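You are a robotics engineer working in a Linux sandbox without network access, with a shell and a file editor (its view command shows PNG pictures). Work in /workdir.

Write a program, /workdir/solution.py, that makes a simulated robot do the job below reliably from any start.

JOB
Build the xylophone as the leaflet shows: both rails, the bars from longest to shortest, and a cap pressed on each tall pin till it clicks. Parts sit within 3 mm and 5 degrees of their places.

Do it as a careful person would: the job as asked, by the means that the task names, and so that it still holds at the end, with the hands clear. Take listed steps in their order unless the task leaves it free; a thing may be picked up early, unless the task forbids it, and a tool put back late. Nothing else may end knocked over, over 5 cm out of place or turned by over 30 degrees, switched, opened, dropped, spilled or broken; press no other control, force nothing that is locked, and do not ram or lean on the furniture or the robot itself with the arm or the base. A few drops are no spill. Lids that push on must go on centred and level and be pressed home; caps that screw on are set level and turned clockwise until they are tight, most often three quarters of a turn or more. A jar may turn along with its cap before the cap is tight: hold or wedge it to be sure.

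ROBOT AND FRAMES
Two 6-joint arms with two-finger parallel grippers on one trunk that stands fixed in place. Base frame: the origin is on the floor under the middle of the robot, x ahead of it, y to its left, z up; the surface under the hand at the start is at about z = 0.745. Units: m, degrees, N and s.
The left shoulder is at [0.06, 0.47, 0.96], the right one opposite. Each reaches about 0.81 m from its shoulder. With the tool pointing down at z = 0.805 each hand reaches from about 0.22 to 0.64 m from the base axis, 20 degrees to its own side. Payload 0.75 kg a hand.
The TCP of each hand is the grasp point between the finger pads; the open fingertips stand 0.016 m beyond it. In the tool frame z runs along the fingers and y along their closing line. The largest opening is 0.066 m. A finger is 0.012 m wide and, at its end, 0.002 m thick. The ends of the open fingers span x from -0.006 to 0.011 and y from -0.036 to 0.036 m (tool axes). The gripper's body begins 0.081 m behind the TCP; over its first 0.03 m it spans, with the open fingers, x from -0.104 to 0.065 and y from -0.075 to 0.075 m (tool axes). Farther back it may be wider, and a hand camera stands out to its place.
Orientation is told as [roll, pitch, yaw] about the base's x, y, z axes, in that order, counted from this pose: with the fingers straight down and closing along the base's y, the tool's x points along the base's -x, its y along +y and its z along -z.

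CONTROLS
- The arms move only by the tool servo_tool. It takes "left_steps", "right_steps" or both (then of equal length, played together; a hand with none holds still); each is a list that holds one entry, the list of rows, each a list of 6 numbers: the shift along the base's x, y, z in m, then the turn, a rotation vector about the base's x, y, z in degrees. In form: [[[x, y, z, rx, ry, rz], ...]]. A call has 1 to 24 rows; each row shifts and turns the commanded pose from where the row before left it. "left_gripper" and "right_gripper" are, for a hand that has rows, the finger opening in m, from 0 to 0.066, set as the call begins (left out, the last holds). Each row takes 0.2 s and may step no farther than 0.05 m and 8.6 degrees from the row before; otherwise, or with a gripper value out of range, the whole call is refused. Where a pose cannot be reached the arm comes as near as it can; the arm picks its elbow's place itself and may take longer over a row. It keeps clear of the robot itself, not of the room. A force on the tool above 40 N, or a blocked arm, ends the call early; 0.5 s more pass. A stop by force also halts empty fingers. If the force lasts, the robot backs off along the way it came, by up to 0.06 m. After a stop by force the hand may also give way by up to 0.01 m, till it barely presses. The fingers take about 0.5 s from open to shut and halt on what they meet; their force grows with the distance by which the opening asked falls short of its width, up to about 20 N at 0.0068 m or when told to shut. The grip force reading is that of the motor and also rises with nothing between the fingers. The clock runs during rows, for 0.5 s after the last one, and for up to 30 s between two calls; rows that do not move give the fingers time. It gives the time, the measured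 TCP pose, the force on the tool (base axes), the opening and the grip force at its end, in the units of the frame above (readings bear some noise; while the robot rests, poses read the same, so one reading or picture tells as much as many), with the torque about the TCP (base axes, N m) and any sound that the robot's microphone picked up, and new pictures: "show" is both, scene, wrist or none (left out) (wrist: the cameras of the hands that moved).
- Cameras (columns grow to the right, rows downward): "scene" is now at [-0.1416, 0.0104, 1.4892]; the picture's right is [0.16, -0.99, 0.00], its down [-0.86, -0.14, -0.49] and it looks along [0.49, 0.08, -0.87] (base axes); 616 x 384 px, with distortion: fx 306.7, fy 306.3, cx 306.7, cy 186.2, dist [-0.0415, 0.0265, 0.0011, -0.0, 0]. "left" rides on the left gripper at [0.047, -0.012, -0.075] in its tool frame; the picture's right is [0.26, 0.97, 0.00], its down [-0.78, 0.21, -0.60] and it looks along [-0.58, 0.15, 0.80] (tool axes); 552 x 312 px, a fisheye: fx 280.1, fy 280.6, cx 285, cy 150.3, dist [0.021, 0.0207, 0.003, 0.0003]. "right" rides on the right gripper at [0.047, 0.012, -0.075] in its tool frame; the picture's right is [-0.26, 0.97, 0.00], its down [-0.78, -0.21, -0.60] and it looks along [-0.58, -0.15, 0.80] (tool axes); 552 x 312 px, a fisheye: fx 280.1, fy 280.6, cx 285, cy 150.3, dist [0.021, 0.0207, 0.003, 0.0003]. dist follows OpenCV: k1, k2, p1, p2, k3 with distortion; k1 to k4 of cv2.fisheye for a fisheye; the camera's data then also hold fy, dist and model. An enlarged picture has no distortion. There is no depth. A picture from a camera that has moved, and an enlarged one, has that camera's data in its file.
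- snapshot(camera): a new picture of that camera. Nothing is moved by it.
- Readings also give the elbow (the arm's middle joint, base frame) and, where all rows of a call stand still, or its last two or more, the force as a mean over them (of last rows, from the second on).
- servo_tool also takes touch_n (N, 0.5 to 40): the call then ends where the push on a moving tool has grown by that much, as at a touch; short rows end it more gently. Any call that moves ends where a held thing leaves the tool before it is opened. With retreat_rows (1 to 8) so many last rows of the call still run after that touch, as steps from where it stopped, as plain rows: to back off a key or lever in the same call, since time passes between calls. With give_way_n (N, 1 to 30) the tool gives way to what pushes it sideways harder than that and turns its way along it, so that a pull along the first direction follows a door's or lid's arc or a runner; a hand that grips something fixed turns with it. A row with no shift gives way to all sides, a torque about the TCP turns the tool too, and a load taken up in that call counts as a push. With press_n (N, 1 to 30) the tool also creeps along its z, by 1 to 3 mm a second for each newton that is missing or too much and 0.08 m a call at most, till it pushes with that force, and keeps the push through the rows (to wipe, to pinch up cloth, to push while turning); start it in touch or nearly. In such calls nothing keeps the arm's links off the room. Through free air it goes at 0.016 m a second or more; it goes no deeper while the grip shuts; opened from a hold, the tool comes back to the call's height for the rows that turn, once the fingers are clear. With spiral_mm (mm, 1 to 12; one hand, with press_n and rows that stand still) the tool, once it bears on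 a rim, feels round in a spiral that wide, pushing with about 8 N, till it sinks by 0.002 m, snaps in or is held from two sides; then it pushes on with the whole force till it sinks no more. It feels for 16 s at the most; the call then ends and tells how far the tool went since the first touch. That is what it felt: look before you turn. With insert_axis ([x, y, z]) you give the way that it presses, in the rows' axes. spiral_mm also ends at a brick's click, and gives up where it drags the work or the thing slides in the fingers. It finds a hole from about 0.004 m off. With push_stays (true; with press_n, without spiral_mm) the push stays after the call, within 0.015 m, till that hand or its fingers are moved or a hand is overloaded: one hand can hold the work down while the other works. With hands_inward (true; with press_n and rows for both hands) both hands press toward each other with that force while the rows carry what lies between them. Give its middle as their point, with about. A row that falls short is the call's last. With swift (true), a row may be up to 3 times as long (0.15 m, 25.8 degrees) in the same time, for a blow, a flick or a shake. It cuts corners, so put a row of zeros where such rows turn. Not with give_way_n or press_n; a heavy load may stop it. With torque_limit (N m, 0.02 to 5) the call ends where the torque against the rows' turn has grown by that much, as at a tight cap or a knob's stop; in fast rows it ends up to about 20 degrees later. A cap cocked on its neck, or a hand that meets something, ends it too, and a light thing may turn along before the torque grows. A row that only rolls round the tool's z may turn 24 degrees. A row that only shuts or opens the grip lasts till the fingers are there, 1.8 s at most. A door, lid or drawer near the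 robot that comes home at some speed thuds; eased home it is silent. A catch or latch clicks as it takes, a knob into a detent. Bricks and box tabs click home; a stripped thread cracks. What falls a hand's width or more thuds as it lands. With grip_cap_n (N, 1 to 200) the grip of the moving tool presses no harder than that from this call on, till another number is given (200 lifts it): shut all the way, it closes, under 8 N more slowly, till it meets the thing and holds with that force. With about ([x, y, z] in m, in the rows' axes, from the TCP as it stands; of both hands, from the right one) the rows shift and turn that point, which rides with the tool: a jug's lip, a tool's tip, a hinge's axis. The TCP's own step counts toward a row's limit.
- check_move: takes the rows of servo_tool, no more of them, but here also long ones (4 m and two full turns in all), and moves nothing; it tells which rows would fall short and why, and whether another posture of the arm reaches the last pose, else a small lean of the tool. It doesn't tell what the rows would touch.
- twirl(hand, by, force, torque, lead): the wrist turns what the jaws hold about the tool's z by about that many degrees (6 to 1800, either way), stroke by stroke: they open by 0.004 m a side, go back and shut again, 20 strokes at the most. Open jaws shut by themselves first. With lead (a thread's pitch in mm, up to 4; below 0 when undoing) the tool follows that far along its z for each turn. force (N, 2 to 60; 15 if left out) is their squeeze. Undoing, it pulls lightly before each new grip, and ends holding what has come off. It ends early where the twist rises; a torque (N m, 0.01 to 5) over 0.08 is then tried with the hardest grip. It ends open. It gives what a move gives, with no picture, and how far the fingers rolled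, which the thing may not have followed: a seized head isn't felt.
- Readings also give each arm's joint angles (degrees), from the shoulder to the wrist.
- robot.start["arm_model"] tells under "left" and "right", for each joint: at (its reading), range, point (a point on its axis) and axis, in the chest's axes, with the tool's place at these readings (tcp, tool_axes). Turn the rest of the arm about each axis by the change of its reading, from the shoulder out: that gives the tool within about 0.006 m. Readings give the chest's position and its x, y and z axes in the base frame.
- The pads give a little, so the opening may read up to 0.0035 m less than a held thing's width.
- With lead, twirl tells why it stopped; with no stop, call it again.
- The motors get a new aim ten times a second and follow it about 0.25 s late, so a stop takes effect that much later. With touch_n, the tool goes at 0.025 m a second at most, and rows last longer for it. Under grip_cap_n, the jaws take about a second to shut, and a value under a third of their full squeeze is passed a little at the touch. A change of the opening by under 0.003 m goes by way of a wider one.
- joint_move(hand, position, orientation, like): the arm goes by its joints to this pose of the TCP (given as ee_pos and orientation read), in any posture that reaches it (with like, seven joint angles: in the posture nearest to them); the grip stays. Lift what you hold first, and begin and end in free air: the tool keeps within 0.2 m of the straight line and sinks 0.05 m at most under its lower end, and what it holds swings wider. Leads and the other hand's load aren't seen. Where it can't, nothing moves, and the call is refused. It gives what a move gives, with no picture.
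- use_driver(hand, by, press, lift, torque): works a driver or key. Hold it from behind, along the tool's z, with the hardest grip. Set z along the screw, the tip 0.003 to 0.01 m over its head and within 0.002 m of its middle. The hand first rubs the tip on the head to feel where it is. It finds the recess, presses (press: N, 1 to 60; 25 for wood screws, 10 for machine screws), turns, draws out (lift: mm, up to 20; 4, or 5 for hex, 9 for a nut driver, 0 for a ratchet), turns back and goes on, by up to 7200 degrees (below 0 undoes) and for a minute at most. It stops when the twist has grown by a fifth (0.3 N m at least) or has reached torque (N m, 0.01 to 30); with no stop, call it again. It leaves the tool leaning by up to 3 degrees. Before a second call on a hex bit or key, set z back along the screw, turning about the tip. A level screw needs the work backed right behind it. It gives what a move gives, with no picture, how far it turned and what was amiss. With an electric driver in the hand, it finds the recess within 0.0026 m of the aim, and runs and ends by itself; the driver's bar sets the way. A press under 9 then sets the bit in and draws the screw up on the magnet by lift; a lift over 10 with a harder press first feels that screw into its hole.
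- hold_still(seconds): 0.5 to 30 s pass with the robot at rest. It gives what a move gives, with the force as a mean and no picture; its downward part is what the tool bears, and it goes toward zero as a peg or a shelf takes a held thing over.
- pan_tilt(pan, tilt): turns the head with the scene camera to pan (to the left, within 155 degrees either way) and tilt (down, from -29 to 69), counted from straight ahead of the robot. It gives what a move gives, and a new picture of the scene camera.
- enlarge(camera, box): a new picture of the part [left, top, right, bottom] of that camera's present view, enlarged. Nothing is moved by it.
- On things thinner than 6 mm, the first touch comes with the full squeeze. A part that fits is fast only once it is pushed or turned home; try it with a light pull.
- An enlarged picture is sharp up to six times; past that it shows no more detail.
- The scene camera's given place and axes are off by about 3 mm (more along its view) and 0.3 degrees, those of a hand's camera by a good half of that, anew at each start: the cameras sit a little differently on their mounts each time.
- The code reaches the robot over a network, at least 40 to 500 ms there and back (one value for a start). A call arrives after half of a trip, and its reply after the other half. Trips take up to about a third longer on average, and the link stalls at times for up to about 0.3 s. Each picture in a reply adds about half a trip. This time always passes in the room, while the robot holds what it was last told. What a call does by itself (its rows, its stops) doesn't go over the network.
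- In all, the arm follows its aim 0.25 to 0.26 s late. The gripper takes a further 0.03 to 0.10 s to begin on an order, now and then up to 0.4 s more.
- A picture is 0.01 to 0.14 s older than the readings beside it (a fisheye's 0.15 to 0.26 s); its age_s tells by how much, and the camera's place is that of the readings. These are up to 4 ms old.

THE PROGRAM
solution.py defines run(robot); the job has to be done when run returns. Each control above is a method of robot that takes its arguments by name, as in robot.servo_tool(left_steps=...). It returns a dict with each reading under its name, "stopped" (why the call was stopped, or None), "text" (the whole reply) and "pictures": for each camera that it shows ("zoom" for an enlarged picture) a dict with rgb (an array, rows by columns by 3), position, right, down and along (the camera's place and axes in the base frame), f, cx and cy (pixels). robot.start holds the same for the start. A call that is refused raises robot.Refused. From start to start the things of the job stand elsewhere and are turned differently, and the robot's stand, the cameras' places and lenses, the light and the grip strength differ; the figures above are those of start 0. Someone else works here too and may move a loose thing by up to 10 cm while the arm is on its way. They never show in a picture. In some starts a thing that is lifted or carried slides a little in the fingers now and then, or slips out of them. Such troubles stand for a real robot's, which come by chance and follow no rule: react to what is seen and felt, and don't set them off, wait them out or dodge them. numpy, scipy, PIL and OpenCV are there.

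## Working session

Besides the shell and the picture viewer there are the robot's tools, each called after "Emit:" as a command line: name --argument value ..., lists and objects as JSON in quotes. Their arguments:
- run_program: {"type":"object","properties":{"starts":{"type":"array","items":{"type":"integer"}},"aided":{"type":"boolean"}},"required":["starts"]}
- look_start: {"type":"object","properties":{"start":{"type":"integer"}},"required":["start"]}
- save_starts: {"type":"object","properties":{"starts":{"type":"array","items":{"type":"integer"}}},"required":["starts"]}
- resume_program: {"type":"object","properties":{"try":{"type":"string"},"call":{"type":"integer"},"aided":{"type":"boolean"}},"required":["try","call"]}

Start 0 reads:
clock: 0.0
left_ee_pos: [0.2781, 0.0803, 1.0765]
left_orientation: [1.1, 0.6, -0.2]
left_wrist_force: [0.2, -0.4, -0.5]
left_ft_torque: [-0.02, -0.02, 0.03]
left_grip_width: 0.0657
left_grasp_force: 0.0
left_joint angles: [60.8, 19.4, 0.0, 60.5, 0.0, 101.4, 60.5]
left_elbow: [0.1344, 0.332, 1.2229]
right_ee_pos: [0.3606, -0.2108, 1.0532]
right_orientation: [-0.8, 0.9, 0.3]
right_wrist_force: [0.2, -0.3, 0.7]
right_ft_torque: [0.01, 0.01, -0.02]
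right_grip_width: 0.0659
right_grasp_force: 0.1
right_joint angles: [40.8, 8.1, 0.0, 81.1, 0.0, 92.1, 40.5]
right_elbow: [0.1377, -0.404, 1.2512]
chest position: [0.0, -0.0, 0.9598]
chest axes: [[1.0, 0.0, 0.0], [0.0, 1.0, 0.0], [0.0, 0.0, 1.0]]
head pan, tilt: [9.0, 60.4]
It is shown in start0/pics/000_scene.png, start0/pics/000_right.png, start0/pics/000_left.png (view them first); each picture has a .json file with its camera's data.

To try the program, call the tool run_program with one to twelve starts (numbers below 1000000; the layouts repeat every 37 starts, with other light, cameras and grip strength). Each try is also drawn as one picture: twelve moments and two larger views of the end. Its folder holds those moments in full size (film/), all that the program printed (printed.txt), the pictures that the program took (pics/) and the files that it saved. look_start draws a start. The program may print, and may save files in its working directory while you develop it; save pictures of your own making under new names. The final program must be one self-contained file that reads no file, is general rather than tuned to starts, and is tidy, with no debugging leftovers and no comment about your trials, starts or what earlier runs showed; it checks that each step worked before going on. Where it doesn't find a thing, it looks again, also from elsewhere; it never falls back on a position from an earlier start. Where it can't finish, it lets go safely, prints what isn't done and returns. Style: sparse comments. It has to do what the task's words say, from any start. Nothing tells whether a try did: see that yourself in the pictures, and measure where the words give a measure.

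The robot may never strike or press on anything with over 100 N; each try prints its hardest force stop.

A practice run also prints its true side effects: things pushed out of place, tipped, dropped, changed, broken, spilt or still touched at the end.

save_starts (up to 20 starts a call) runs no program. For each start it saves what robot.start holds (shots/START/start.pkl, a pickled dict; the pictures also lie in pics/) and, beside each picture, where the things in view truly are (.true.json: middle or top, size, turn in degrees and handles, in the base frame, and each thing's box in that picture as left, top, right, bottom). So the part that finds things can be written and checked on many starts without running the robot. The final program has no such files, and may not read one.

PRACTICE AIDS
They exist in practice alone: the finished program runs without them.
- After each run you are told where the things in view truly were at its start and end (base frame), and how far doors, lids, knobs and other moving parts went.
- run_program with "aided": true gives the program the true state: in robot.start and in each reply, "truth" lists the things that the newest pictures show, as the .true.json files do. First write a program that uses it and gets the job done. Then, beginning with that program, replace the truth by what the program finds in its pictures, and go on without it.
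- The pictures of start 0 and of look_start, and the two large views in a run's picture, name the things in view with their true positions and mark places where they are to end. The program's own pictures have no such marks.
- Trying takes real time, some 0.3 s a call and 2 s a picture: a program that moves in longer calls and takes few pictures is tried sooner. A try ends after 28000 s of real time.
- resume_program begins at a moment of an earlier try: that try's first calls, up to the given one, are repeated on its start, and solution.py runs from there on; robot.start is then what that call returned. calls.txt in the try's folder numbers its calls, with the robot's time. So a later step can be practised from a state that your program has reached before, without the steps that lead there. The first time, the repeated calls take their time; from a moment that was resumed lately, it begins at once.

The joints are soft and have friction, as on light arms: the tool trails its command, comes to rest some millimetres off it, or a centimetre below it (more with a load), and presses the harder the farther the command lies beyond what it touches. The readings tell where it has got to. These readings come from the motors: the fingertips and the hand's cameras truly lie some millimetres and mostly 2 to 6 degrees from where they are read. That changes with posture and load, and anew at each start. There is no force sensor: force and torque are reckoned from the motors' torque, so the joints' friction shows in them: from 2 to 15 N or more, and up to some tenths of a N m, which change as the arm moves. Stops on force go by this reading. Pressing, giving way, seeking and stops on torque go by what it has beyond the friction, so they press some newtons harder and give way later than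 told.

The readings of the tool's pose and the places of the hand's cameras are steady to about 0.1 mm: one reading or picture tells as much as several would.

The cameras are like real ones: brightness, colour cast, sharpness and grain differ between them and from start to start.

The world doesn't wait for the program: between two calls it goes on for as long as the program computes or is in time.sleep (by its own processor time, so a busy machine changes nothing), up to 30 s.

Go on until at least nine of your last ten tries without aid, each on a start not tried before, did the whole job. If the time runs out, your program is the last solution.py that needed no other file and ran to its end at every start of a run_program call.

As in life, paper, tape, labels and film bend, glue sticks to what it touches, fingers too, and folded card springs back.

```bash
cd /workdir; ls -laR . | head -50; cat start0/pics/*.json; nproc; free -g; python3 -c "import numpy, scipy, cv2, PIL; print(numpy.__version__, scipy.__version__, cv2.__version__, PIL.__version__)"
```

```text
.:
total 16
drwxr-xr-x  4 agent agent 4096 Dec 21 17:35 .
drwxr-xr-x 22 root  root  4096 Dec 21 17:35 ..
drwxr-xr-x  2 agent agent 4096 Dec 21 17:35 pics
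drwxr-xr-x  3 agent agent 4096 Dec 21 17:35 start0

./pics:
total 8
drwxr-xr-x 2 agent agent 4096 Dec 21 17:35 .
drwxr-xr-x 4 agent agent 4096 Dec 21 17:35 ..

./start0:
total 12
drwxr-xr-x 3 agent agent 4096 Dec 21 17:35 .
drwxr-xr-x 4 agent agent 4096 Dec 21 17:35 ..
drwxr-xr-x 2 agent agent 4096 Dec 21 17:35 pics

./start0/pics:
total 828
drwxr-xr-x 2 agent agent   4096 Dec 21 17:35 .
drwxr-xr-x 3 agent agent   4096 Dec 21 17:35 ..
-rw-r--r-- 1 agent agent    269 Jan  1  1970 000_left.json
-rw-r--r-- 1 agent agent 251155 Jan  1  1970 000_left.png
-rw-r--r-- 1 agent agent    274 Jan  1  1970 000_right.json
-rw-r--r-- 1 agent agent 240587 Jan  1  1970 000_right.png
-rw-r--r-- 1 agent agent    275 Jan  1  1970 000_scene.json
-rw-r--r-- 1 agent agent 329677 Jan  1  1970 000_scene.png
{"position": [0.2317, 0.0667, 1.1534], "right": [-0.2509, 0.9678, 0.0198], "down": [0.7833, 0.191, 0.5915], "along": [0.5686, 0.1639, -0.8061], "f": 280.1, "cx": 285.0, "cy": 150.3, "fy": 280.6, "dist": [0.021, 0.0207, 0.003, 0.0003], "model": "fisheye", "age_s": 0.21}{"position": [0.3143, -0.1976, 1.1295], "right": [0.2526, 0.9673, -0.0198], "down": [0.7865, -0.1933, 0.5865], "along": [0.5636, -0.1638, -0.8097], "f": 280.1, "cx": 285.0, "cy": 150.3, "fy": 280.6, "dist": [0.021, 0.0207, 0.003, 0.0003], "model": "fisheye", "age_s": 0.206}{"position": [-0.1416, 0.0104, 1.4892], "right": [0.1564, -0.9877, 0.0], "down": [-0.8587, -0.1359, -0.4942], "along": [0.4881, 0.0773, -0.8694], "f": 306.7, "cx": 306.7, "cy": 186.2, "fy": 306.3, "dist": [-0.0415, 0.0265, 0.0011, -0.0, 0], "model": "radial", "age_s": 0.027}2
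               total        used        free      shared  buff/cache   available
Mem:               3           0           3           0           0           3
Swap:              0           0           0
2.3.5 1.16.1 4.12.0 12.3.0
```

View /workdir/start0/pics/000_scene.png

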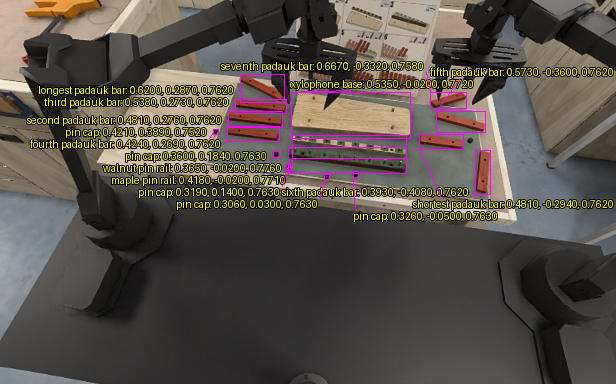

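View /workdir/start0/pics/000_right.png

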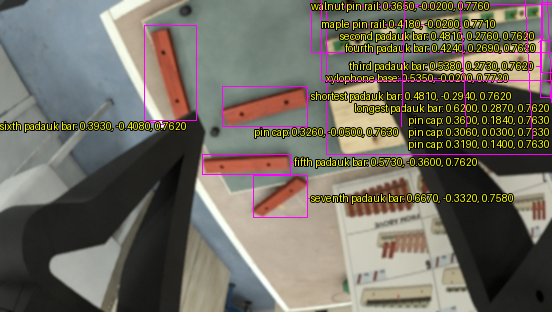

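View /workdir/start0/pics/000_left.png

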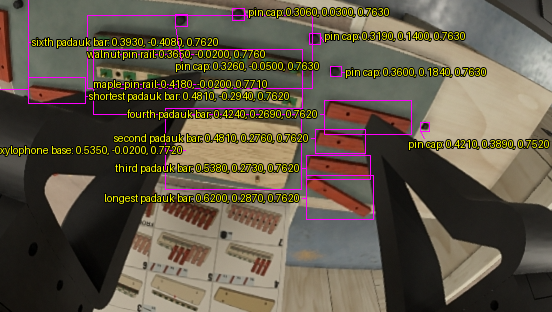

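Emit:
save_starts --starts '[0,1,2,3,4,5,6,7,8,9,10,11,12,13,14,15,16,17,18,19]'

```text
shots/0: start.pkl, pics/000_scene.true.json, pics/000_right.true.json, pics/000_left.true.json
shots/1: start.pkl, pics/000_scene.true.json, pics/000_right.true.json, pics/000_left.true.json
shots/2: start.pkl, pics/000_scene.true.json, pics/000_right.true.json, pics/000_left.true.json
shots/3: start.pkl, pics/000_scene.true.json, pics/000_right.true.json, pics/000_left.true.json
shots/4: start.pkl, pics/000_scene.true.json, pics/000_right.true.json, pics/000_left.true.json
shots/5: start.pkl, pics/000_scene.true.json, pics/000_right.true.json, pics/000_left.true.json
shots/6: start.pkl, pics/000_scene.true.json, pics/000_right.true.json, pics/000_left.true.json
shots/7: start.pkl, pics/000_scene.true.json, pics/000_right.true.json, pics/000_left.true.json
shots/8: start.pkl, pics/000_scene.true.json, pics/000_right.true.json, pics/000_left.true.json
shots/9: start.pkl, pics/000_scene.true.json, pics/000_right.true.json, pics/000_left.true.json
shots/10: start.pkl, pics/000_scene.true.json, pics/000_right.true.json, pics/000_left.true.json
shots/11: start.pkl, pics/000_scene.true.json, pics/000_right.true.json, pics/000_left.true.json
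shots/12: start.pkl, pics/000_scene.true.json, pics/000_right.true.json, pics/000_left.true.json
shots/13: start.pkl, pics/000_scene.true.json, pics/000_right.true.json, pics/000_left.true.json
shots/14: start.pkl, pics/000_scene.true.json, pics/000_right.true.json, pics/000_left.true.json
shots/15: start.pkl, pics/000_scene.true.json, pics/000_right.true.json, pics/000_left.true.json
shots/16: start.pkl, pics/000_scene.true.json, pics/000_right.true.json, pics/000_left.true.json
shots/17: start.pkl, pics/000_scene.true.json, pics/000_right.true.json, pics/000_left.true.json
shots/18: start.pkl, pics/000_scene.true.json, pics/000_right.true.json, pics/000_left.true.json
shots/19: start.pkl, pics/000_scene.true.json, pics/000_right.true.json, pics/000_left.true.json
```

Emit:
look_start --start 1

```text
clock: 0.0
left_ee_pos: [0.354, 0.2232, 1.0172]
left_orientation: [0.8, 0.9, -0.1]
left_wrist_force: [0.2, 0.0, 0.7]
left_ft_torque: [-0.01, 0.03, -0.01]
left_grip_width: 0.0659
left_grasp_force: 0.0
left_joint angles: [40.0, 5.9, 0.0, 90.9, 0.0, 84.4, 39.9]
left_elbow: [0.1281, 0.412, 1.2545]
right_ee_pos: [0.3435, -0.0747, 0.9667]
right_orientation: [-1.1, 0.7, 0.3]
right_wrist_force: [0.9, -0.1, -0.5]
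right_ft_torque: [0.01, -0.03, 0.0]
right_grip_width: 0.0659
right_grasp_force: 0.0
right_joint angles: [54.4, 27.8, 0.0, 68.1, 0.0, 85.4, 54.0]
right_elbow: [0.1714, -0.3104, 1.1952]
chest position: [0.0001, -0.0001, 0.9599]
chest axes: [[1.0, 0.0, 0.0], [0.0, 1.0, 0.0], [0.0, 0.0, 1.0]]
head pan, tilt: [10.0, 46.3]
pictures: runs/002_start1/pics/000_scene.png, runs/002_start1/pics/000_right.png, runs/002_start1/pics/000_left.png
```

```bash
cd /workdir; cat shots/0/pics/000_scene.true.json; echo; python3 -c "
import pickle
d=pickle.load(open('shots/0/start.pkl','rb'))
for k,v in d.items():
    if k=='pictures':
        for c,p in v.items(): print(c,{a:(b if a!='rgb' else b.shape) for a,b in p.items()})
    else: print(k,repr(v))
"; ls -R shots/0 runs
```

```text
{"time_s": 0.0, "things": [{"name": "xylophone base", "centre": [0.535, -0.02, 0.772], "size": [0.36, 0.147, 0.032], "yaw": -90.0, "tilt": 0, "foot_top_z": [0.756, 0.788], "box": [291, 92, 410, 138]}, {"name": "walnut pin rail", "centre": [0.365, -0.02, 0.776], "size": [0.332, 0.018, 0.04], "yaw": -90.0, "tilt": 0, "foot_top_z": [0.756, 0.796], "box": [288, 147, 406, 173]}, {"name": "maple pin rail", "centre": [0.418, -0.02, 0.771], "size": [0.332, 0.018, 0.031], "yaw": -90.0, "tilt": 0, "foot_top_z": [0.756, 0.787], "box": [292, 135, 406, 158]}, {"name": "longest padauk bar", "centre": [0.62, 0.287, 0.762], "size": [0.176, 0.026, 0.012], "yaw": 65.0, "tilt": 0, "foot_top_z": [0.756, 0.768], "box": [240, 74, 284, 102]}, {"name": "second padauk bar", "centre": [0.481, 0.276, 0.762], "size": [0.169, 0.026, 0.012], "yaw": -90.0, "tilt": 0, "foot_top_z": [0.756, 0.768], "box": [228, 111, 282, 127]}, {"name": "third padauk bar", "centre": [0.538, 0.273, 0.762], "size": [0.161, 0.026, 0.012], "yaw": -90.0, "tilt":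 0, "foot_top_z": [0.756, 0.768], "box": [235, 99, 286, 113]}, {"name": "fourth padauk bar", "centre": [0.424, 0.269, 0.762], "size": [0.154, 0.026, 0.012], "yaw": -90.0, "tilt": 0, "foot_top_z": [0.756, 0.768], "box": [227, 126, 279, 141]}, {"name": "fifth padauk bar", "centre": [0.573, -0.36, 0.762], "size": [0.146, 0.026, 0.012], "yaw": 79.0, "tilt": 0, "foot_top_z": [0.756, 0.768], "box": [436, 111, 485, 132]}, {"name": "sixth padauk bar", "centre": [0.393, -0.408, 0.762], "size": [0.139, 0.026, 0.012], "yaw": -12.0, "tilt": 0, "foot_top_z": [0.756, 0.768], "box": [475, 150, 490, 194]}, {"name": "seventh padauk bar", "centre": [0.667, -0.332, 0.758], "size": [0.132, 0.026, 0.012], "yaw": 122.0, "tilt": 9, "foot_top_z": [0.745, 0.771], "box": [430, 92, 466, 108]}, {"name": "shortest padauk bar", "centre": [0.481, -0.294, 0.762], "size": [0.124, 0.026, 0.012], "yaw": -90.0, "tilt": 0, "foot_top_z": [0.756, 0.768], "box": [419, 134, 463, 149]}, {"name": "pin cap", "centre": [0.36, 0.184, 0.763], "size": [0.014, 0.014, 0.014], "yaw": -157.0, "tilt": 0, "foot_top_z": [0.756, 0.769], "box": [273, 151, 279, 157]}, {"name": "pin cap", "centre": [0.306, 0.03, 0.763], "size": [0.014, 0.014, 0.014], "yaw": 110.0, "tilt": 0, "foot_top_z": [0.756, 0.769], "box": [324, 174, 329, 179]}, {"name": "pin cap", "centre": [0.319, 0.14, 0.763], "size": [0.014, 0.014, 0.014], "yaw": 66.0, "tilt": 0, "foot_top_z": [0.756, 0.769], "box": [286, 164, 291, 170]}, {"name": "pin cap", "centre": [0.421, 0.389, 0.752], "size": [0.014, 0.014, 0.014], "yaw": -180.0, "tilt": 90, "foot_top_z": [0.742, 0.762], "box": [213, 129, 218, 134]}, {"name": "pin cap", "centre": [0.326, -0.05, 0.763], "size": [0.014, 0.014, 0.014], "yaw": -55.0, "tilt": 0, "foot_top_z": [0.756, 0.769], "box": [353, 171, 358, 178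]}]}
stopped None
text 'clock: 0.0\nleft_ee_pos: [0.2781, 0.0803, 1.0765]\nleft_orientation: [1.1, 0.6, -0.2]\nleft_wrist_force: [0.2, -0.4, -0.5]\nleft_ft_torque: [-0.02, -0.02, 0.03]\nleft_grip_width: 0.0657\nleft_grasp_force: 0.0\nleft_joint angles: [60.8, 19.4, 0.0, 60.5, 0.0, 101.4, 60.5]\nleft_elbow: [0.1344, 0.332, 1.2229]\nright_ee_pos: [0.3606, -0.2108, 1.0532]\nright_orientation: [-0.8, 0.9, 0.3]\nright_wrist_force: [0.2, -0.3, 0.7]\nright_ft_torque: [0.01, 0.01, -0.02]\nright_grip_width: 0.0659\nright_grasp_force: 0.1\nright_joint angles: [40.8, 8.1, 0.0, 81.1, 0.0, 92.1, 40.5]\nright_elbow: [0.1377, -0.404, 1.2512]\nchest position: [0.0, -0.0, 0.9598]\nchest axes: [[1.0, 0.0, 0.0], [0.0, 1.0, 0.0], [0.0, 0.0, 1.0]]\nhead pan, tilt: [9.0, 60.4]'
clock 0.0
left_ee_pos [0.2781, 0.0803, 1.0765]
left_orientation [1.1, 0.6, -0.2]
left_wrist_force [0.2, -0.4, -0.5]
left_ft_torque [-0.02, -0.02, 0.03]
left_grip_width 0.0657
left_grasp_force 0.0
left_joint angles [60.8, 19.4, 0.0, 60.5, 0.0, 101.4, 60.5]
left_elbow [0.1344, 0.332, 1.2229]
right_ee_pos [0.3606, -0.2108, 1.0532]
right_orientation [-0.8, 0.9, 0.3]
right_wrist_force [0.2, -0.3, 0.7]
right_ft_torque [0.01, 0.01, -0.02]
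right_grip_width 0.0659
right_grasp_force 0.1
right_joint angles [40.8, 8.1, 0.0, 81.1, 0.0, 92.1, 40.5]
right_elbow [0.1377, -0.404, 1.2512]
chest position [0.0, -0.0, 0.9598]
chest axes [[1.0, 0.0, 0.0], [0.0, 1.0, 0.0], [0.0, 0.0, 1.0]]
head pan, tilt [9.0, 60.4]
scene {'position': array([-0.1416,  0.0104,  1.4892]), 'right': array([ 0.1564, -0.9877,  0.    ]), 'down': array([-0.8587, -0.1359, -0.4942]), 'along': array([ 0.4881,  0.0773, -0.8694]), 'f': 306.7, 'cx': 306.7, 'cy': 186.2, 'fy': 306.3, 'dist': array([-0.0415,  0.0265,  0.0011, -0.    ,  0.    ]), 'model': 'radial', 'age_s': 0.027, 'rgb': (384, 616, 3)}
right {'position': array([ 0.3143, -0.1976,  1.1295]), 'right': array([ 0.2526,  0.9673, -0.0198]), 'down': array([ 0.7865, -0.1933,  0.5865]), 'along': array([ 0.5636, -0.1638, -0.8097]), 'f': 280.1, 'cx': 285.0, 'cy': 150.3, 'fy': 280.6, 'dist': array([0.021 , 0.0207, 0.003 , 0.0003]), 'model': 'fisheye', 'age_s': 0.206, 'rgb': (312, 552, 3)}
left {'position': array([0.2317, 0.0667, 1.1534]), 'right': array([-0.2509,  0.9678,  0.0198]), 'down': array([0.7833, 0.191 , 0.5915]), 'along': array([ 0.5686,  0.1639, -0.8061]), 'f': 280.1, 'cx': 285.0, 'cy': 150.3, 'fy': 280.6, 'dist': array([0.021 , 0.0207, 0.003 , 0.0003]), 'model': 'fisheye', 'age_s': 0.21, 'rgb': (312, 552, 3)}
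arm_model {'left': {'at': [60.76, 19.36, 0.0, 60.52, 0.03, 101.4, 60.49], 'range': [[-175.0, 175.0], [-104.0, 70.0], [0.0, 0.0], [2.0, 178.0], [-175.0, 175.0], [-105.0, 126.0], [-175.0, 175.0]], 'point': [[0.06, 0.47, -0.048], [0.06, 0.47, 0.0], [0.06, 0.47, 0.0], [0.136, 0.3342, 0.2633], [0.2322, 0.1624, 0.2985], [0.2803, 0.0765, 0.316], [0.2791, 0.0785, 0.2113]], 'axis': [[0.0, 0.0, -1.0], [0.8726, 0.4885, 0.0], [0.0, 0.0, 0.0], [0.8726, 0.4885, 0.0], [-0.4809, 0.859, -0.1758], [0.8726, 0.4884, -0.0006], [0.0114, -0.0192, 0.9998]], 'slides': [False, False, False, False, False, False, False], 'tcp': [0.2781, 0.0803, 0.1163], 'tool_axes': [[-0.9999, 0.0039, 0.0107], [0.0041, 0.9998, 0.0191], [-0.0106, 0.0192, -0.9998]]}, 'right': {'at': [40.78, 8.08, 0.0, 81.09, 0.02, 92.12, 40.46], 'range': [[-175.0, 175.0], [-104.0, 70.0], [0.0, 0.0], [2.0, 178.0], [-175.0, 175.0], [-105.0, 126.0], [-175.0, 175.0]], 'point': [[0.06, -0.47, -0.0481], [0.06, -0.47, 0.0], [0.06, -0.47, 0.0], [0.1366, -0.4039, 0.2886], [0.288, -0.2733, 0.2916], [0.3637, -0.208, 0.293], [0.3619, -0.2095, 0.1883]], 'axis': [[0.0, 0.0, 1.0], [-0.6531, 0.7572, 0.0], [0.0, 0.0, 0.0], [-0.6531, 0.7572, 0.0], [0.7572, 0.6531, 0.0145], [-0.6531, 0.7572, 0.0003], [-0.0172, -0.0145, -0.9997]], 'slides': [False, False, False, False, False, False, False], 'tcp': [0.3604, -0.2109, 0.0933], 'tool_axes': [[-0.9999, -0.0046, 0.0165], [-0.0048, 0.9999, -0.0144], [-0.0164, -0.0145, -0.9998]]}}
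runs:
002_start1

runs/002_start1:
pics

runs/002_start1/pics:
000_left.json
000_left.png
000_right.json
000_right.png
000_scene.json
000_scene.png

shots/0:
pics
start.pkl

shots/0/pics:
000_left.json
000_left.png
000_left.true.json
000_right.json
000_right.png
000_right.true.json
000_scene.json
000_scene.png
000_scene.true.json
```

View /workdir/runs/002_start1/pics/000_scene.png

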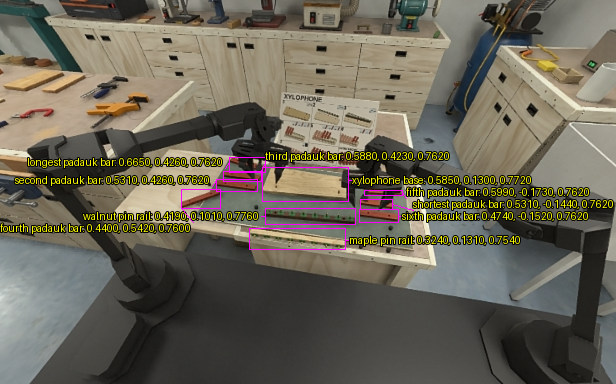

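```bash
cd /workdir; cat > lay.py <<'E'
import json,sys,glob
for s in map(int,sys.argv[1:]):
    seen={}
    for c in ['scene','left','right']:
        for t in json.load(open(f'shots/{s}/pics/000_{c}.true.json'))['things']:
            seen[(t['name'],tuple(t['centre']))]=t
    print('--',s)
    for k in sorted(seen):
        t=seen[k]; print('  ',t['name'][:18].ljust(18),t['centre'],t['size'],t['yaw'],t['tilt'],t['foot_top_z'],{a:b for a,b in t.items() if a not in('name','centre','size','yaw','tilt','foot_top_z','box')} or '')
E
python3 lay.py 0 1 2 3 4 5 6 7
cat > solution.py <<'E'
import numpy as np
from PIL import Image
def run(robot):
    r=robot.servo_tool(left_steps=[[[0,0.04,0,0,0,0]]*8], right_steps=[[[0,-0.03,0,0,0,0]]*8])
    print(r['text'])
    r=robot.pan_tilt(pan=0,tilt=42)
    print(r['text'])
    for i,b in enumerate([[230,60,400,170],[250,70,350,135],[250,150,370,230],[250,190,370,270],[170,150,270,230],[350,150,450,230]]):
        z=robot.enlarge(camera='scene',box=b)
        print(z['text'],{k:(v if k!='rgb' else v.shape) for k,v in z['pictures']['zoom'].items()})
E
```

```text
-- 0
   fifth padauk bar   [0.573, -0.36, 0.762] [0.146, 0.026, 0.012] 79.0 0 [0.756, 0.768] 
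   fourth padauk bar  [0.424, 0.269, 0.762] [0.154, 0.026, 0.012] -90.0 0 [0.756, 0.768] 
   longest padauk bar [0.62, 0.287, 0.762] [0.176, 0.026, 0.012] 65.0 0 [0.756, 0.768] 
   maple pin rail     [0.418, -0.02, 0.771] [0.332, 0.018, 0.031] -90.0 0 [0.756, 0.787] 
   pin cap            [0.306, 0.03, 0.763] [0.014, 0.014, 0.014] 110.0 0 [0.756, 0.769] 
   pin cap            [0.319, 0.14, 0.763] [0.014, 0.014, 0.014] 66.0 0 [0.756, 0.769] 
   pin cap            [0.326, -0.05, 0.763] [0.014, 0.014, 0.014] -55.0 0 [0.756, 0.769] 
   pin cap            [0.36, 0.184, 0.763] [0.014, 0.014, 0.014] -157.0 0 [0.756, 0.769] 
   pin cap            [0.421, 0.389, 0.752] [0.014, 0.014, 0.014] -180.0 90 [0.742, 0.762] 
   second padauk bar  [0.481, 0.276, 0.762] [0.169, 0.026, 0.012] -90.0 0 [0.756, 0.768] 
   seventh padauk bar [0.667, -0.332, 0.758] [0.132, 0.026, 0.012] 122.0 9 [0.745, 0.771] 
   shortest padauk ba [0.481, -0.294, 0.762] [0.124, 0.026, 0.012] -90.0 0 [0.756, 0.768] 
   sixth padauk bar   [0.393, -0.408, 0.762] [0.139, 0.026, 0.012] -12.0 0 [0.756, 0.768] 
   third padauk bar   [0.538, 0.273, 0.762] [0.161, 0.026, 0.012] -90.0 0 [0.756, 0.768] 
   walnut pin rail    [0.365, -0.02, 0.776] [0.332, 0.018, 0.04] -90.0 0 [0.756, 0.796] 
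   xylophone base     [0.535, -0.02, 0.772] [0.36, 0.147, 0.032] -90.0 0 [0.756, 0.788] 
-- 1
   fifth padauk bar   [0.599, -0.173, 0.762] [0.146, 0.026, 0.012] 97.0 0 [0.756, 0.768] 
   fourth padauk bar  [0.44, 0.542, 0.76] [0.154, 0.026, 0.012] 122.0 8 [0.745, 0.776] 
   longest padauk bar [0.665, 0.426, 0.762] [0.176, 0.026, 0.012] 77.0 0 [0.756, 0.768] 
   maple pin rail     [0.324, 0.131, 0.754] [0.332, 0.018, 0.031] -89.0 90 [0.745, 0.763] 
   pin cap            [0.336, -0.092, 0.752] [0.014, 0.014, 0.014] 42.0 0 [0.745, 0.758] 
   pin cap            [0.367, 0.529, 0.763] [0.014, 0.014, 0.014] 28.0 0 [0.756, 0.77] 
   pin cap            [0.423, -0.194, 0.763] [0.014, 0.014, 0.014] -26.0 0 [0.756, 0.769] 
   pin cap            [0.433, 0.309, 0.763] [0.014, 0.014, 0.014] 11.0 0 [0.756, 0.769] 
   pin cap            [0.718, 0.224, 0.752] [0.014, 0.014, 0.014] 91.0 180 [0.745, 0.759] 
   second padauk bar  [0.531, 0.426, 0.762] [0.169, 0.026, 0.012] -90.0 0 [0.756, 0.768] 
   seventh padauk bar [0.652, -0.169, 0.762] [0.132, 0.026, 0.012] -94.0 0 [0.756, 0.768] 
   shortest padauk ba [0.531, -0.144, 0.762] [0.124, 0.026, 0.012] -90.0 0 [0.756, 0.768] 
   sixth padauk bar   [0.474, -0.152, 0.762] [0.139, 0.026, 0.012] -90.0 0 [0.756, 0.768] 
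   third padauk bar   [0.588, 0.423, 0.762] [0.161, 0.026, 0.012] -90.0 0 [0.756, 0.768] 
   walnut pin rail    [0.419, 0.101, 0.776] [0.332, 0.018, 0.04] -86.0 0 [0.756, 0.796] 
   xylophone base     [0.585, 0.13, 0.772] [0.36, 0.147, 0.032] -90.0 0 [0.756, 0.788] 
-- 2
   fifth padauk bar   [0.579, -0.399, 0.762] [0.146, 0.026, 0.012] -178.0 0 [0.756, 0.768] 
   fourth padauk bar  [0.422, 0.388, 0.762] [0.154, 0.026, 0.012] 97.0 8 [0.745, 0.778] 
   longest padauk bar [0.605, 0.283, 0.762] [0.176, 0.026, 0.012] -91.0 0 [0.756, 0.768] 
   maple pin rail     [0.424, -0.045, 0.771] [0.332, 0.018, 0.031] 84.0 0 [0.756, 0.787] 
   pin cap            [0.286, 0.284, 0.752] [0.014, 0.014, 0.014] -163.0 0 [0.745, 0.758] 
   pin cap            [0.296, -0.352, 0.752] [0.014, 0.014, 0.014] 90.0 90 [0.742, 0.762] 
   pin cap            [0.311, 0.14, 0.763] [0.014, 0.014, 0.014] 76.0 0 [0.756, 0.769] 
   pin cap            [0.341, 0.343, 0.763] [0.014, 0.014, 0.014] -95.0 0 [0.756, 0.769] 
   pin cap            [0.359, 0.213, 0.763] [0.014, 0.014, 0.014] 140.0 0 [0.756, 0.769] 
   second padauk bar  [0.491, 0.281, 0.762] [0.169, 0.026, 0.012] -91.0 0 [0.756, 0.768] 
   seventh padauk bar [0.676, -0.306, 0.758] [0.132, 0.026, 0.012] -151.0 7 [0.745, 0.772] 
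   shortest padauk ba [0.382, -0.433, 0.758] [0.124, 0.026, 0.012] -161.0 12 [0.745, 0.771] 
   sixth padauk bar   [0.426, -0.311, 0.762] [0.139, 0.026, 0.012] -85.0 0 [0.756, 0.768] 
   third padauk bar   [0.548, 0.276, 0.762] [0.161, 0.026, 0.012] -91.0 0 [0.756, 0.768] 
   walnut pin rail    [0.372, -0.014, 0.776] [0.332, 0.018, 0.04] -91.0 0 [0.756, 0.796] 
   xylophone base     [0.542, -0.016, 0.772] [0.36, 0.147, 0.032] -91.0 0 [0.756, 0.788] 
-- 3
   fifth padauk bar   [0.376, -0.354, 0.762] [0.146, 0.026, 0.012] 104.0 0 [0.756, 0.768] 
   fourth padauk bar  [0.485, 0.313, 0.762] [0.154, 0.026, 0.012] -91.0 0 [0.756, 0.768] 
   longest padauk bar [0.378, 0.38, 0.762] [0.176, 0.026, 0.012] -109.0 0 [0.756, 0.768] 
   maple pin rail     [0.475, 0.024, 0.771] [0.332, 0.018, 0.031] -91.0 0 [0.756, 0.787] 
   pin cap            [0.339, -0.045, 0.752] [0.014, 0.014, 0.014] 1.0 0 [0.745, 0.758] 
   pin cap            [0.376, 0.112, 0.763] [0.014, 0.014, 0.014] 21.0 0 [0.756, 0.769] 
   pin cap            [0.445, -0.256, 0.763] [0.014, 0.014, 0.014] 97.0 0 [0.756, 0.769] 
   pin cap            [0.506, 0.414, 0.763] [0.014, 0.014, 0.014] 164.0 0 [0.756, 0.769] 
   pin cap            [0.699, 0.284, 0.763] [0.014, 0.014, 0.014] 27.0 0 [0.756, 0.769] 
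   second padauk bar  [0.543, 0.32, 0.762] [0.169, 0.026, 0.012] -91.0 0 [0.756, 0.768] 
   seventh padauk bar [0.717, -0.258, 0.759] [0.132, 0.026, 0.012] 17.0 7 [0.745, 0.773] 
   shortest padauk ba [0.523, -0.271, 0.762] [0.124, 0.026, 0.012] 118.0 0 [0.756, 0.768] 
   sixth padauk bar   [0.585, -0.388, 0.759] [0.139, 0.026, 0.012] -11.0 19 [0.745, 0.773] 
   third padauk bar   [0.598, 0.363, 0.762] [0.161, 0.026, 0.012] 88.0 0 [0.756, 0.768] 
   walnut pin rail    [0.422, 0.025, 0.776] [0.332, 0.018, 0.04] -91.0 0 [0.756, 0.796] 
   xylophone base     [0.592, 0.022, 0.772] [0.36, 0.147, 0.032] -91.0 0 [0.756, 0.788] 
-- 4
   fifth padauk bar   [0.69, -0.306, 0.757] [0.146, 0.026, 0.012] -41.0 6 [0.745, 0.769] 
   fourth padauk bar  [0.424, 0.269, 0.762] [0.154, 0.026, 0.012] -90.0 0 [0.756, 0.768] 
   longest padauk bar [0.62, 0.303, 0.762] [0.176, 0.026, 0.012] 103.0 0 [0.756, 0.768] 
   maple pin rail     [0.418, -0.02, 0.771] [0.332, 0.018, 0.031] -90.0 0 [0.756, 0.787] 
   pin cap            [0.292, 0.041, 0.752] [0.014, 0.014, 0.014] -92.0 90 [0.744, 0.76] 
   pin cap            [0.311, -0.046, 0.763] [0.014, 0.014, 0.014] -18.0 0 [0.756, 0.769] 
   pin cap            [0.323, 0.328, 0.763] [0.014, 0.014, 0.014] -92.0 0 [0.756, 0.769] 
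   pin cap            [0.445, 0.402, 0.752] [0.014, 0.014, 0.014] 80.0 0 [0.745, 0.758] 
   pin cap            [0.515, 0.388, 0.752] [0.014, 0.014, 0.014] -69.0 0 [0.745, 0.758] 
   second padauk bar  [0.481, 0.276, 0.762] [0.169, 0.026, 0.012] -90.0 0 [0.756, 0.768] 
   seventh padauk bar [0.595, -0.298, 0.762] [0.132, 0.026, 0.012] -90.0 0 [0.756, 0.768] 
   shortest padauk ba [0.348, -0.369, 0.762] [0.124, 0.026, 0.012] -130.0 0 [0.756, 0.768] 
   sixth padauk bar   [0.491, -0.306, 0.762] [0.139, 0.026, 0.012] -27.0 0 [0.756, 0.768] 
   third padauk bar   [0.538, 0.273, 0.762] [0.161, 0.026, 0.012] -90.0 0 [0.756, 0.768] 
   walnut pin rail    [0.365, -0.02, 0.776] [0.332, 0.018, 0.04] -90.0 0 [0.756, 0.796] 
   xylophone base     [0.535, -0.02, 0.772] [0.36, 0.147, 0.032] -90.0 0 [0.756, 0.788] 
-- 5
   fifth padauk bar   [0.538, -0.305, 0.762] [0.146, 0.026, 0.012] -90.0 0 [0.756, 0.768] 
   fourth padauk bar  [0.327, 0.248, 0.762] [0.154, 0.026, 0.012] -94.0 0 [0.756, 0.768] 
   longest padauk bar [0.632, 0.372, 0.762] [0.176, 0.026, 0.012] -78.0 0 [0.756, 0.768] 
   maple pin rail     [0.418, -0.02, 0.771] [0.332, 0.018, 0.031] -90.0 0 [0.756, 0.787] 
   pin cap            [0.289, 0.039, 0.752] [0.014, 0.014, 0.014] -94.0 0 [0.745, 0.758] 
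   pin cap            [0.326, -0.069, 0.763] [0.014, 0.014, 0.014] -138.0 0 [0.756, 0.769] 
   pin cap            [0.408, 0.279, 0.763] [0.014, 0.014, 0.014] -50.0 0 [0.756, 0.769] 
   pin cap            [0.437, 0.332, 0.763] [0.014, 0.014, 0.014] 159.0 0 [0.756, 0.769] 
   pin cap            [0.569, -0.405, 0.763] [0.014, 0.014, 0.014] 69.0 0 [0.756, 0.769] 
   second padauk bar  [0.481, 0.276, 0.762] [0.169, 0.026, 0.012] -90.0 0 [0.756, 0.768] 
   seventh padauk bar [0.654, -0.337, 0.76] [0.132, 0.026, 0.012] 136.0 9 [0.745, 0.775] 
   shortest padauk ba [0.36, -0.44, 0.759] [0.124, 0.026, 0.012] -141.0 9 [0.745, 0.773] 
   sixth padauk bar   [0.427, -0.332, 0.762] [0.139, 0.026, 0.012] -176.0 0 [0.756, 0.768] 
   third padauk bar   [0.474, 0.407, 0.757] [0.161, 0.026, 0.012] 14.0 11 [0.745, 0.769] 
   walnut pin rail    [0.365, -0.02, 0.776] [0.332, 0.018, 0.04] -90.0 0 [0.756, 0.796] 
   xylophone base     [0.535, -0.02, 0.772] [0.36, 0.147, 0.032] -90.0 0 [0.756, 0.788] 
-- 6
   fifth padauk bar   [0.536, -0.297, 0.762] [0.146, 0.026, 0.012] 158.0 0 [0.756, 0.768] 
   fourth padauk bar  [0.433, 0.296, 0.762] [0.154, 0.026, 0.012] -92.0 0 [0.756, 0.768] 
   longest padauk bar [0.604, 0.302, 0.762] [0.176, 0.026, 0.012] -92.0 0 [0.756, 0.768] 
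   maple pin rail     [0.417, 0.008, 0.771] [0.332, 0.018, 0.031] -92.0 0 [0.756, 0.787] 
   pin cap            [0.282, -0.195, 0.752] [0.014, 0.014, 0.014] -4.0 0 [0.745, 0.758] 
   pin cap            [0.289, 0.074, 0.752] [0.014, 0.014, 0.014] 90.0 90 [0.742, 0.762] 
   pin cap            [0.315, 0.034, 0.763] [0.014, 0.014, 0.014] -70.0 0 [0.756, 0.769] 
   pin cap            [0.332, 0.365, 0.763] [0.014, 0.014, 0.014] 147.0 0 [0.756, 0.769] 
   pin cap            [0.405, 0.445, 0.752] [0.014, 0.014, 0.014] -98.0 0 [0.745, 0.758] 
   second padauk bar  [0.49, 0.302, 0.762] [0.169, 0.026, 0.012] -92.0 0 [0.756, 0.768] 
   seventh padauk bar [0.65, -0.318, 0.756] [0.132, 0.026, 0.012] -100.0 28 [0.745, 0.768] 
   shortest padauk ba [0.465, -0.402, 0.758] [0.124, 0.026, 0.012] -2.0 36 [0.745, 0.77] 
   sixth padauk bar   [0.296, -0.33, 0.762] [0.139, 0.026, 0.012] -79.0 0 [0.756, 0.768] 
   third padauk bar   [0.549, 0.36, 0.762] [0.161, 0.026, 0.012] -93.0 0 [0.756, 0.768] 
   walnut pin rail    [0.364, 0.01, 0.776] [0.332, 0.018, 0.04] -92.0 0 [0.756, 0.796] 
   xylophone base     [0.534, 0.004, 0.772] [0.36, 0.147, 0.032] -92.0 0 [0.756, 0.788] 
-- 7
   fifth padauk bar   [0.535, -0.336, 0.762] [0.146, 0.026, 0.012] -91.0 0 [0.756, 0.768] 
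   fourth padauk bar  [0.413, 0.291, 0.762] [0.154, 0.026, 0.012] -89.0 0 [0.756, 0.768] 
   longest padauk bar [0.56, 0.252, 0.762] [0.176, 0.026, 0.012] 4.0 0 [0.756, 0.768] 
   maple pin rail     [0.414, 0.002, 0.771] [0.332, 0.018, 0.031] -89.0 0 [0.756, 0.787] 
   pin cap            [0.278, 0.34, 0.752] [0.014, 0.014, 0.014] -21.0 0 [0.745, 0.758] 
   pin cap            [0.29, 0.449, 0.752] [0.014, 0.014, 0.014] -42.0 86 [0.742, 0.762] 
   pin cap            [0.314, -0.036, 0.763] [0.014, 0.014, 0.014] 32.0 0 [0.756, 0.769] 
   pin cap            [0.484, -0.361, 0.763] [0.014, 0.014, 0.014] -96.0 0 [0.756, 0.769] 
   pin cap            [0.625, 0.074, 0.763] [0.014, 0.014, 0.014] -36.0 0 [0.756, 0.769] 
   second padauk bar  [0.489, 0.381, 0.762] [0.169, 0.026, 0.012] -75.0 0 [0.756, 0.768] 
   seventh padauk bar [0.597, -0.272, 0.762] [0.132, 0.026, 0.012] -89.0 0 [0.756, 0.768] 
   shortest padauk ba [0.294, -0.314, 0.757] [0.124, 0.026, 0.012] -89.0 35 [0.745, 0.77] 
   sixth padauk bar   [0.426, -0.28, 0.762] [0.139, 0.026, 0.012] -89.0 0 [0.756, 0.768] 
   third padauk bar   [0.355, 0.404, 0.762] [0.161, 0.026, 0.012] -100.0 7 [0.745, 0.778] 
   walnut pin rail    [0.361, 0.001, 0.776] [0.332, 0.018, 0.04] -89.0 0 [0.756, 0.796] 
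   xylophone base     [0.531, 0.005, 0.772] [0.36, 0.147, 0.032] -89.0 0 [0.756, 0.788] 
```

Emit:
run_program --starts '[0]'

```text
start 0: the program ran to its end; ended at 5 s after 8 calls; force stops 0; side effects: none; picture: runs/003_start0/film.png
truly, at the start (base frame, m): xylophone base middle [0.535, -0.02, 0.772], turned -90.0 degrees; walnut pin rail middle [0.365, -0.02, 0.776], turned -90.0 degrees; maple pin rail middle [0.418, -0.02, 0.771], turned -90.0 degrees; longest padauk bar middle [0.62, 0.287, 0.762], turned 65.0 degrees; second padauk bar middle [0.481, 0.276, 0.762], turned -90.0 degrees; third padauk bar middle [0.538, 0.273, 0.762], turned -90.0 degrees; fourth padauk bar middle [0.424, 0.269, 0.762], turned -90.0 degrees; fifth padauk bar middle [0.573, -0.36, 0.762], turned 79.0 degrees; sixth padauk bar middle [0.393, -0.408, 0.762], turned -12.0 degrees; seventh padauk bar middle [0.667, -0.332, 0.758], turned 122.0 degrees; shortest padauk bar middle [0.481, -0.294, 0.762], turned -90.0 degrees; pin cap middle [0.36, 0.184, 0.763], turned -157.0 degrees; pin cap middle [0.306, 0.03, 0.763], turned 110.0 degrees; pin cap middle [0.319, 0.14, 0.763], turned 66.0 degrees; pin cap middle [0.421, 0.389, 0.752], turned -180.0 degrees; pin cap middle [0.326, -0.05, 0.763], turned -55.0 degrees
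truly, at the end (base frame, m): xylophone base middle [0.535, -0.02, 0.772], turned -90.0 degrees; walnut pin rail middle [0.365, -0.02, 0.776], turned -90.0 degrees; maple pin rail middle [0.418, -0.02, 0.771], turned -90.0 degrees; longest padauk bar middle [0.62, 0.287, 0.762], turned 65.0 degrees; second padauk bar middle [0.481, 0.276, 0.762], turned -90.0 degrees; third padauk bar middle [0.538, 0.273, 0.762], turned -90.0 degrees; fourth padauk bar middle [0.424, 0.269, 0.762], turned -90.0 degrees; fifth padauk bar middle [0.573, -0.36, 0.762], turned 79.0 degrees; sixth padauk bar middle [0.393, -0.408, 0.762], turned -12.0 degrees; seventh padauk bar middle [0.667, -0.332, 0.758], turned 122.0 degrees; shortest padauk bar middle [0.481, -0.294, 0.762], turned -90.0 degrees; pin cap middle [0.36, 0.184, 0.763], turned -157.0 degrees; pin cap middle [0.306, 0.03, 0.763], turned 110.0 degrees; pin cap middle [0.319, 0.14, 0.763], turned 66.0 degrees; pin cap middle [0.421, 0.389, 0.752], turned -180.0 degrees; pin cap middle [0.326, -0.05, 0.763], turned -55.0 degrees
width: 0.0657
left_grasp_force: 0.0
left_joint angles: [17.7, -23.7, 0.0, 109.1, 0.1, 95.3, 17.4]
left_elbow: [-0.007, 0.4895, 1.2585]
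right_ee_pos: [0.362, -0.4493, 1.0545]
right_orientation: [-0.3, 1.3, 0.1]
right_wrist_force: [7.9, 1.2, 3.7]
right_ft_torque: [0.01, 0.08, -0.1]
right_grip_width: 0.0659
right_grasp_force: 0.1
right_joint angles: [4.0, -9.8, 0.0, 102.0, -0.2, 89.1, 3.9]
right_elbow: [0.0662, -0.4671, 1.27]
chest position: [0.0, -0.0, 0.9598]
chest axes: [[1.0, 0.0, 0.0], [0.0, 1.0, 0.0], [0.0, 0.0, 1.0]]
head pan, tilt: [0.0, 42.0]
3.45 times; it has an f, cx and cy of its own {'position': array([-0.1234, -0.    ,  1.5134]), 'right': array([-4.e-04, -1.e+00,  0.e+00]), 'down': array([-6.692e-01,  2.000e-04, -7.431e-01]), 'along': array([ 7.431e-01, -3.000e-04, -6.692e-01]), 'f': 1058.8, 'cx': 278.9, 'cy': 440.9, 'age_s': 0.028, 'rgb': (385, 616, 3)}
5.84 times; it has an f, cx and cy of its own {'position': array([-0.1234, -0.    ,  1.5134]), 'right': array([-4.e-04, -1.e+00,  0.e+00]), 'down': array([-6.692e-01,  2.000e-04, -7.431e-01]), 'along': array([ 7.431e-01, -3.000e-04, -6.692e-01]), 'f': 1790.8, 'cx': 347.4, 'cy': 684.6, 'age_s': 0.044, 'rgb': (385, 616, 3)}
4.80 times; it has an f, cx and cy of its own {'position': array([-0.1234, -0.    ,  1.5134]), 'right': array([-4.e-04, -1.e+00,  0.e+00]), 'down': array([-6.692e-01,  2.000e-04, -7.431e-01]), 'along': array([ 7.431e-01, -3.000e-04, -6.692e-01]), 'f': 1470.7, 'cx': 291.9, 'cy': 174.4, 'age_s': 0.027, 'rgb': (385, 616, 3)}
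4.79 times; it has an f, cx and cy of its own {'position': array([-0.1234, -0.    ,  1.5134]), 'right': array([-4.e-04, -1.e+00,  0.e+00]), 'down': array([-6.692e-01,  2.000e-04, -7.431e-01]), 'along': array([ 7.431e-01, -3.000e-04, -6.692e-01]), 'f': 1469.2, 'cx': 291.9, 'cy': -18.3, 'age_s': 0.043, 'rgb': (385, 616, 3)}
4.77 times; it has an f, cx and cy of its own {'position': array([-0.1234, -0.    ,  1.5134]), 'right': array([-4.e-04, -1.e+00,  0.e+00]), 'down': array([-6.692e-01,  2.000e-04, -7.431e-01]), 'along': array([ 7.431e-01, -3.000e-04, -6.692e-01]), 'f': 1461.5, 'cx': 723.7, 'cy': 174.5, 'age_s': 0.036, 'rgb': (385, 616, 3)}
4.77 times; it has an f, cx and cy of its own {'position': array([-0.1234, -0.    ,  1.5134]), 'right': array([-4.e-04, -1.e+00,  0.e+00]), 'down': array([-6.692e-01,  2.000e-04, -7.431e-01]), 'along': array([ 7.431e-01, -3.000e-04, -6.692e-01]), 'f': 1461.5, 'cx': -139.7, 'cy': 174.5, 'age_s': 0.018, 'rgb': (385, 616, 3)}
```

```bash
cd /workdir; ls -R runs/003_start0; cat runs/003_start0/calls.txt; cat runs/003_start0/printed.txt | head -30
```

```text
runs/003_start0:
calls.txt
film
film.png
pics
printed.txt
solution.py

runs/003_start0/film:
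00_0s.png
01_0s.png
02_0s.png
03_4s.png
04_4s.png
05_4s.png
06_4s.png
07_4s.png
08_4s.png
09_5s.png
10_5s.png
11_5s.png

runs/003_start0/pics:
000_left.json
000_left.png
000_right.json
000_right.png
000_scene.json
000_scene.png
002_scene.json
002_scene.png
003_zoom.json
003_zoom.png
004_zoom.json
004_zoom.png
005_zoom.json
005_zoom.png
006_zoom.json
006_zoom.png
007_zoom.json
007_zoom.png
008_zoom.json
008_zoom.png
1 2.2 s servo_tool
2 3.5 s pan_tilt
3 3.7 s enlarge
4 3.8 s enlarge
5 4.0 s enlarge
6 4.1 s enlarge
7 4.3 s enlarge
8 4.4 s enlarge
clock: 2.2
left_ee_pos: [0.2798, 0.3993, 1.0832]
left_orientation: [0.1, 0.6, -0.1]
left_wrist_force: [5.8, -2.1, 3.5]
left_ft_torque: [-0.06, -0.14, 0.1]
left_grip_width: 0.0657
left_grasp_force: 0.0
left_joint angles: [17.7, -23.6, 0.0, 109.0, 0.1, 95.3, 17.6]
left_elbow: [-0.007, 0.4895, 1.2585]
right_ee_pos: [0.3622, -0.4492, 1.0546]
right_orientation: [-0.3, 1.2, 0.1]
right_wrist_force: [9.0, 0.7, 3.6]
right_ft_torque: [0.03, 0.1, -0.16]
right_grip_width: 0.0659
right_grasp_force: 0.0
right_joint angles: [4.0, -9.8, 0.0, 102.0, -0.2, 89.1, 3.9]
right_elbow: [0.0662, -0.4671, 1.27]
left joints allow a turn about the tool's z of: [190.0, -150.0]
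right joints allow a turn about the tool's z of: [170.0, -170.0]
chest position: [0.0, -0.0, 0.9598]
chest axes: [[1.0, 0.0, 0.0], [0.0, 1.0, 0.0], [0.0, 0.0, 1.0]]
head pan, tilt: [9.0, 60.4]
clock: 3.5
left_ee_pos: [0.2794, 0.3997, 1.083]
left_orientation: [0.1, 0.7, -0.2]
left_wrist_force: [4.9, -2.9, 2.4]
left_ft_torque: [-0.04, -0.12, 0.12]
left_grip_width: 0.0657
left_grasp_force: 0.0
left_joint angles: [17.7, -23.7, 0.0, 109.1, 0.1, 95.3, 17.4]
```

View /workdir/runs/003_start0/film.png

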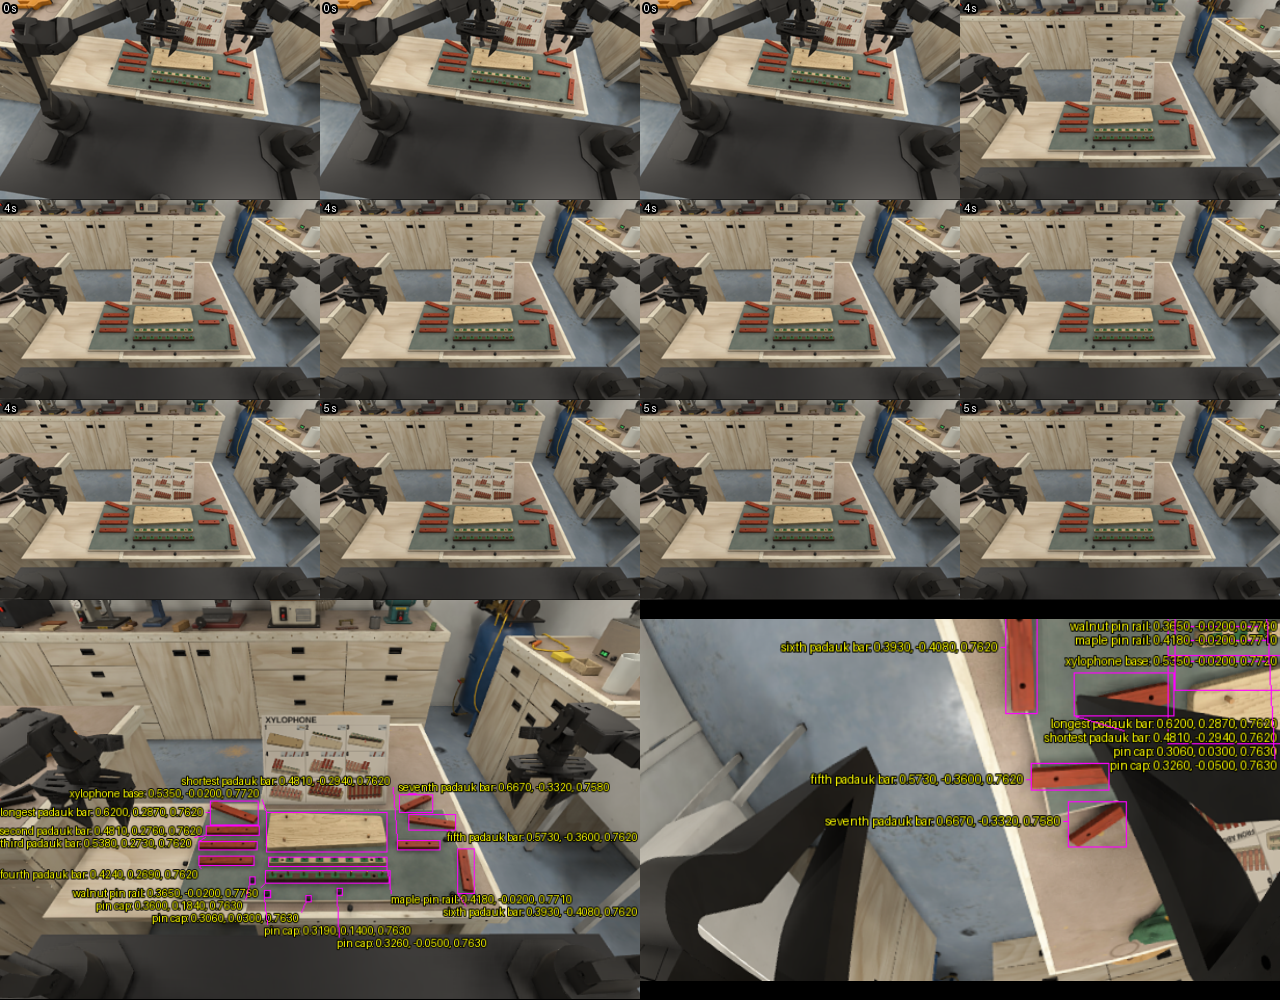

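```bash
cd /workdir; cat > mont.py <<'E'
import sys
from PIL import Image, ImageDraw
out=sys.argv[1]; cols=int(sys.argv[2]); sc=float(sys.argv[3]); fs=sys.argv[4:]
ims=[Image.open(f).convert('RGB') for f in fs]
ims=[i.resize((int(i.width*sc),int(i.height*sc)),Image.LANCZOS) for i in ims]
w=max(i.width for i in ims);h=max(i.height for i in ims)
M=Image.new('RGB',(w*cols,h*((len(ims)+cols-1)//cols)))
d=ImageDraw.Draw(M)
for k,i in enumerate(ims):
    M.paste(i,((k%cols)*w,(k//cols)*h)); d.text(((k%cols)*w+3,(k//cols)*h+3),'/'.join(fs[k].split('/')[-3:]).replace('/pics',''),fill=(255,255,0))
M.save(out)
E
python3 mont.py /tmp/m.png 2 1.2 runs/003_start0/pics/00[3-8]_zoom.png
```

```text
(no output)
```

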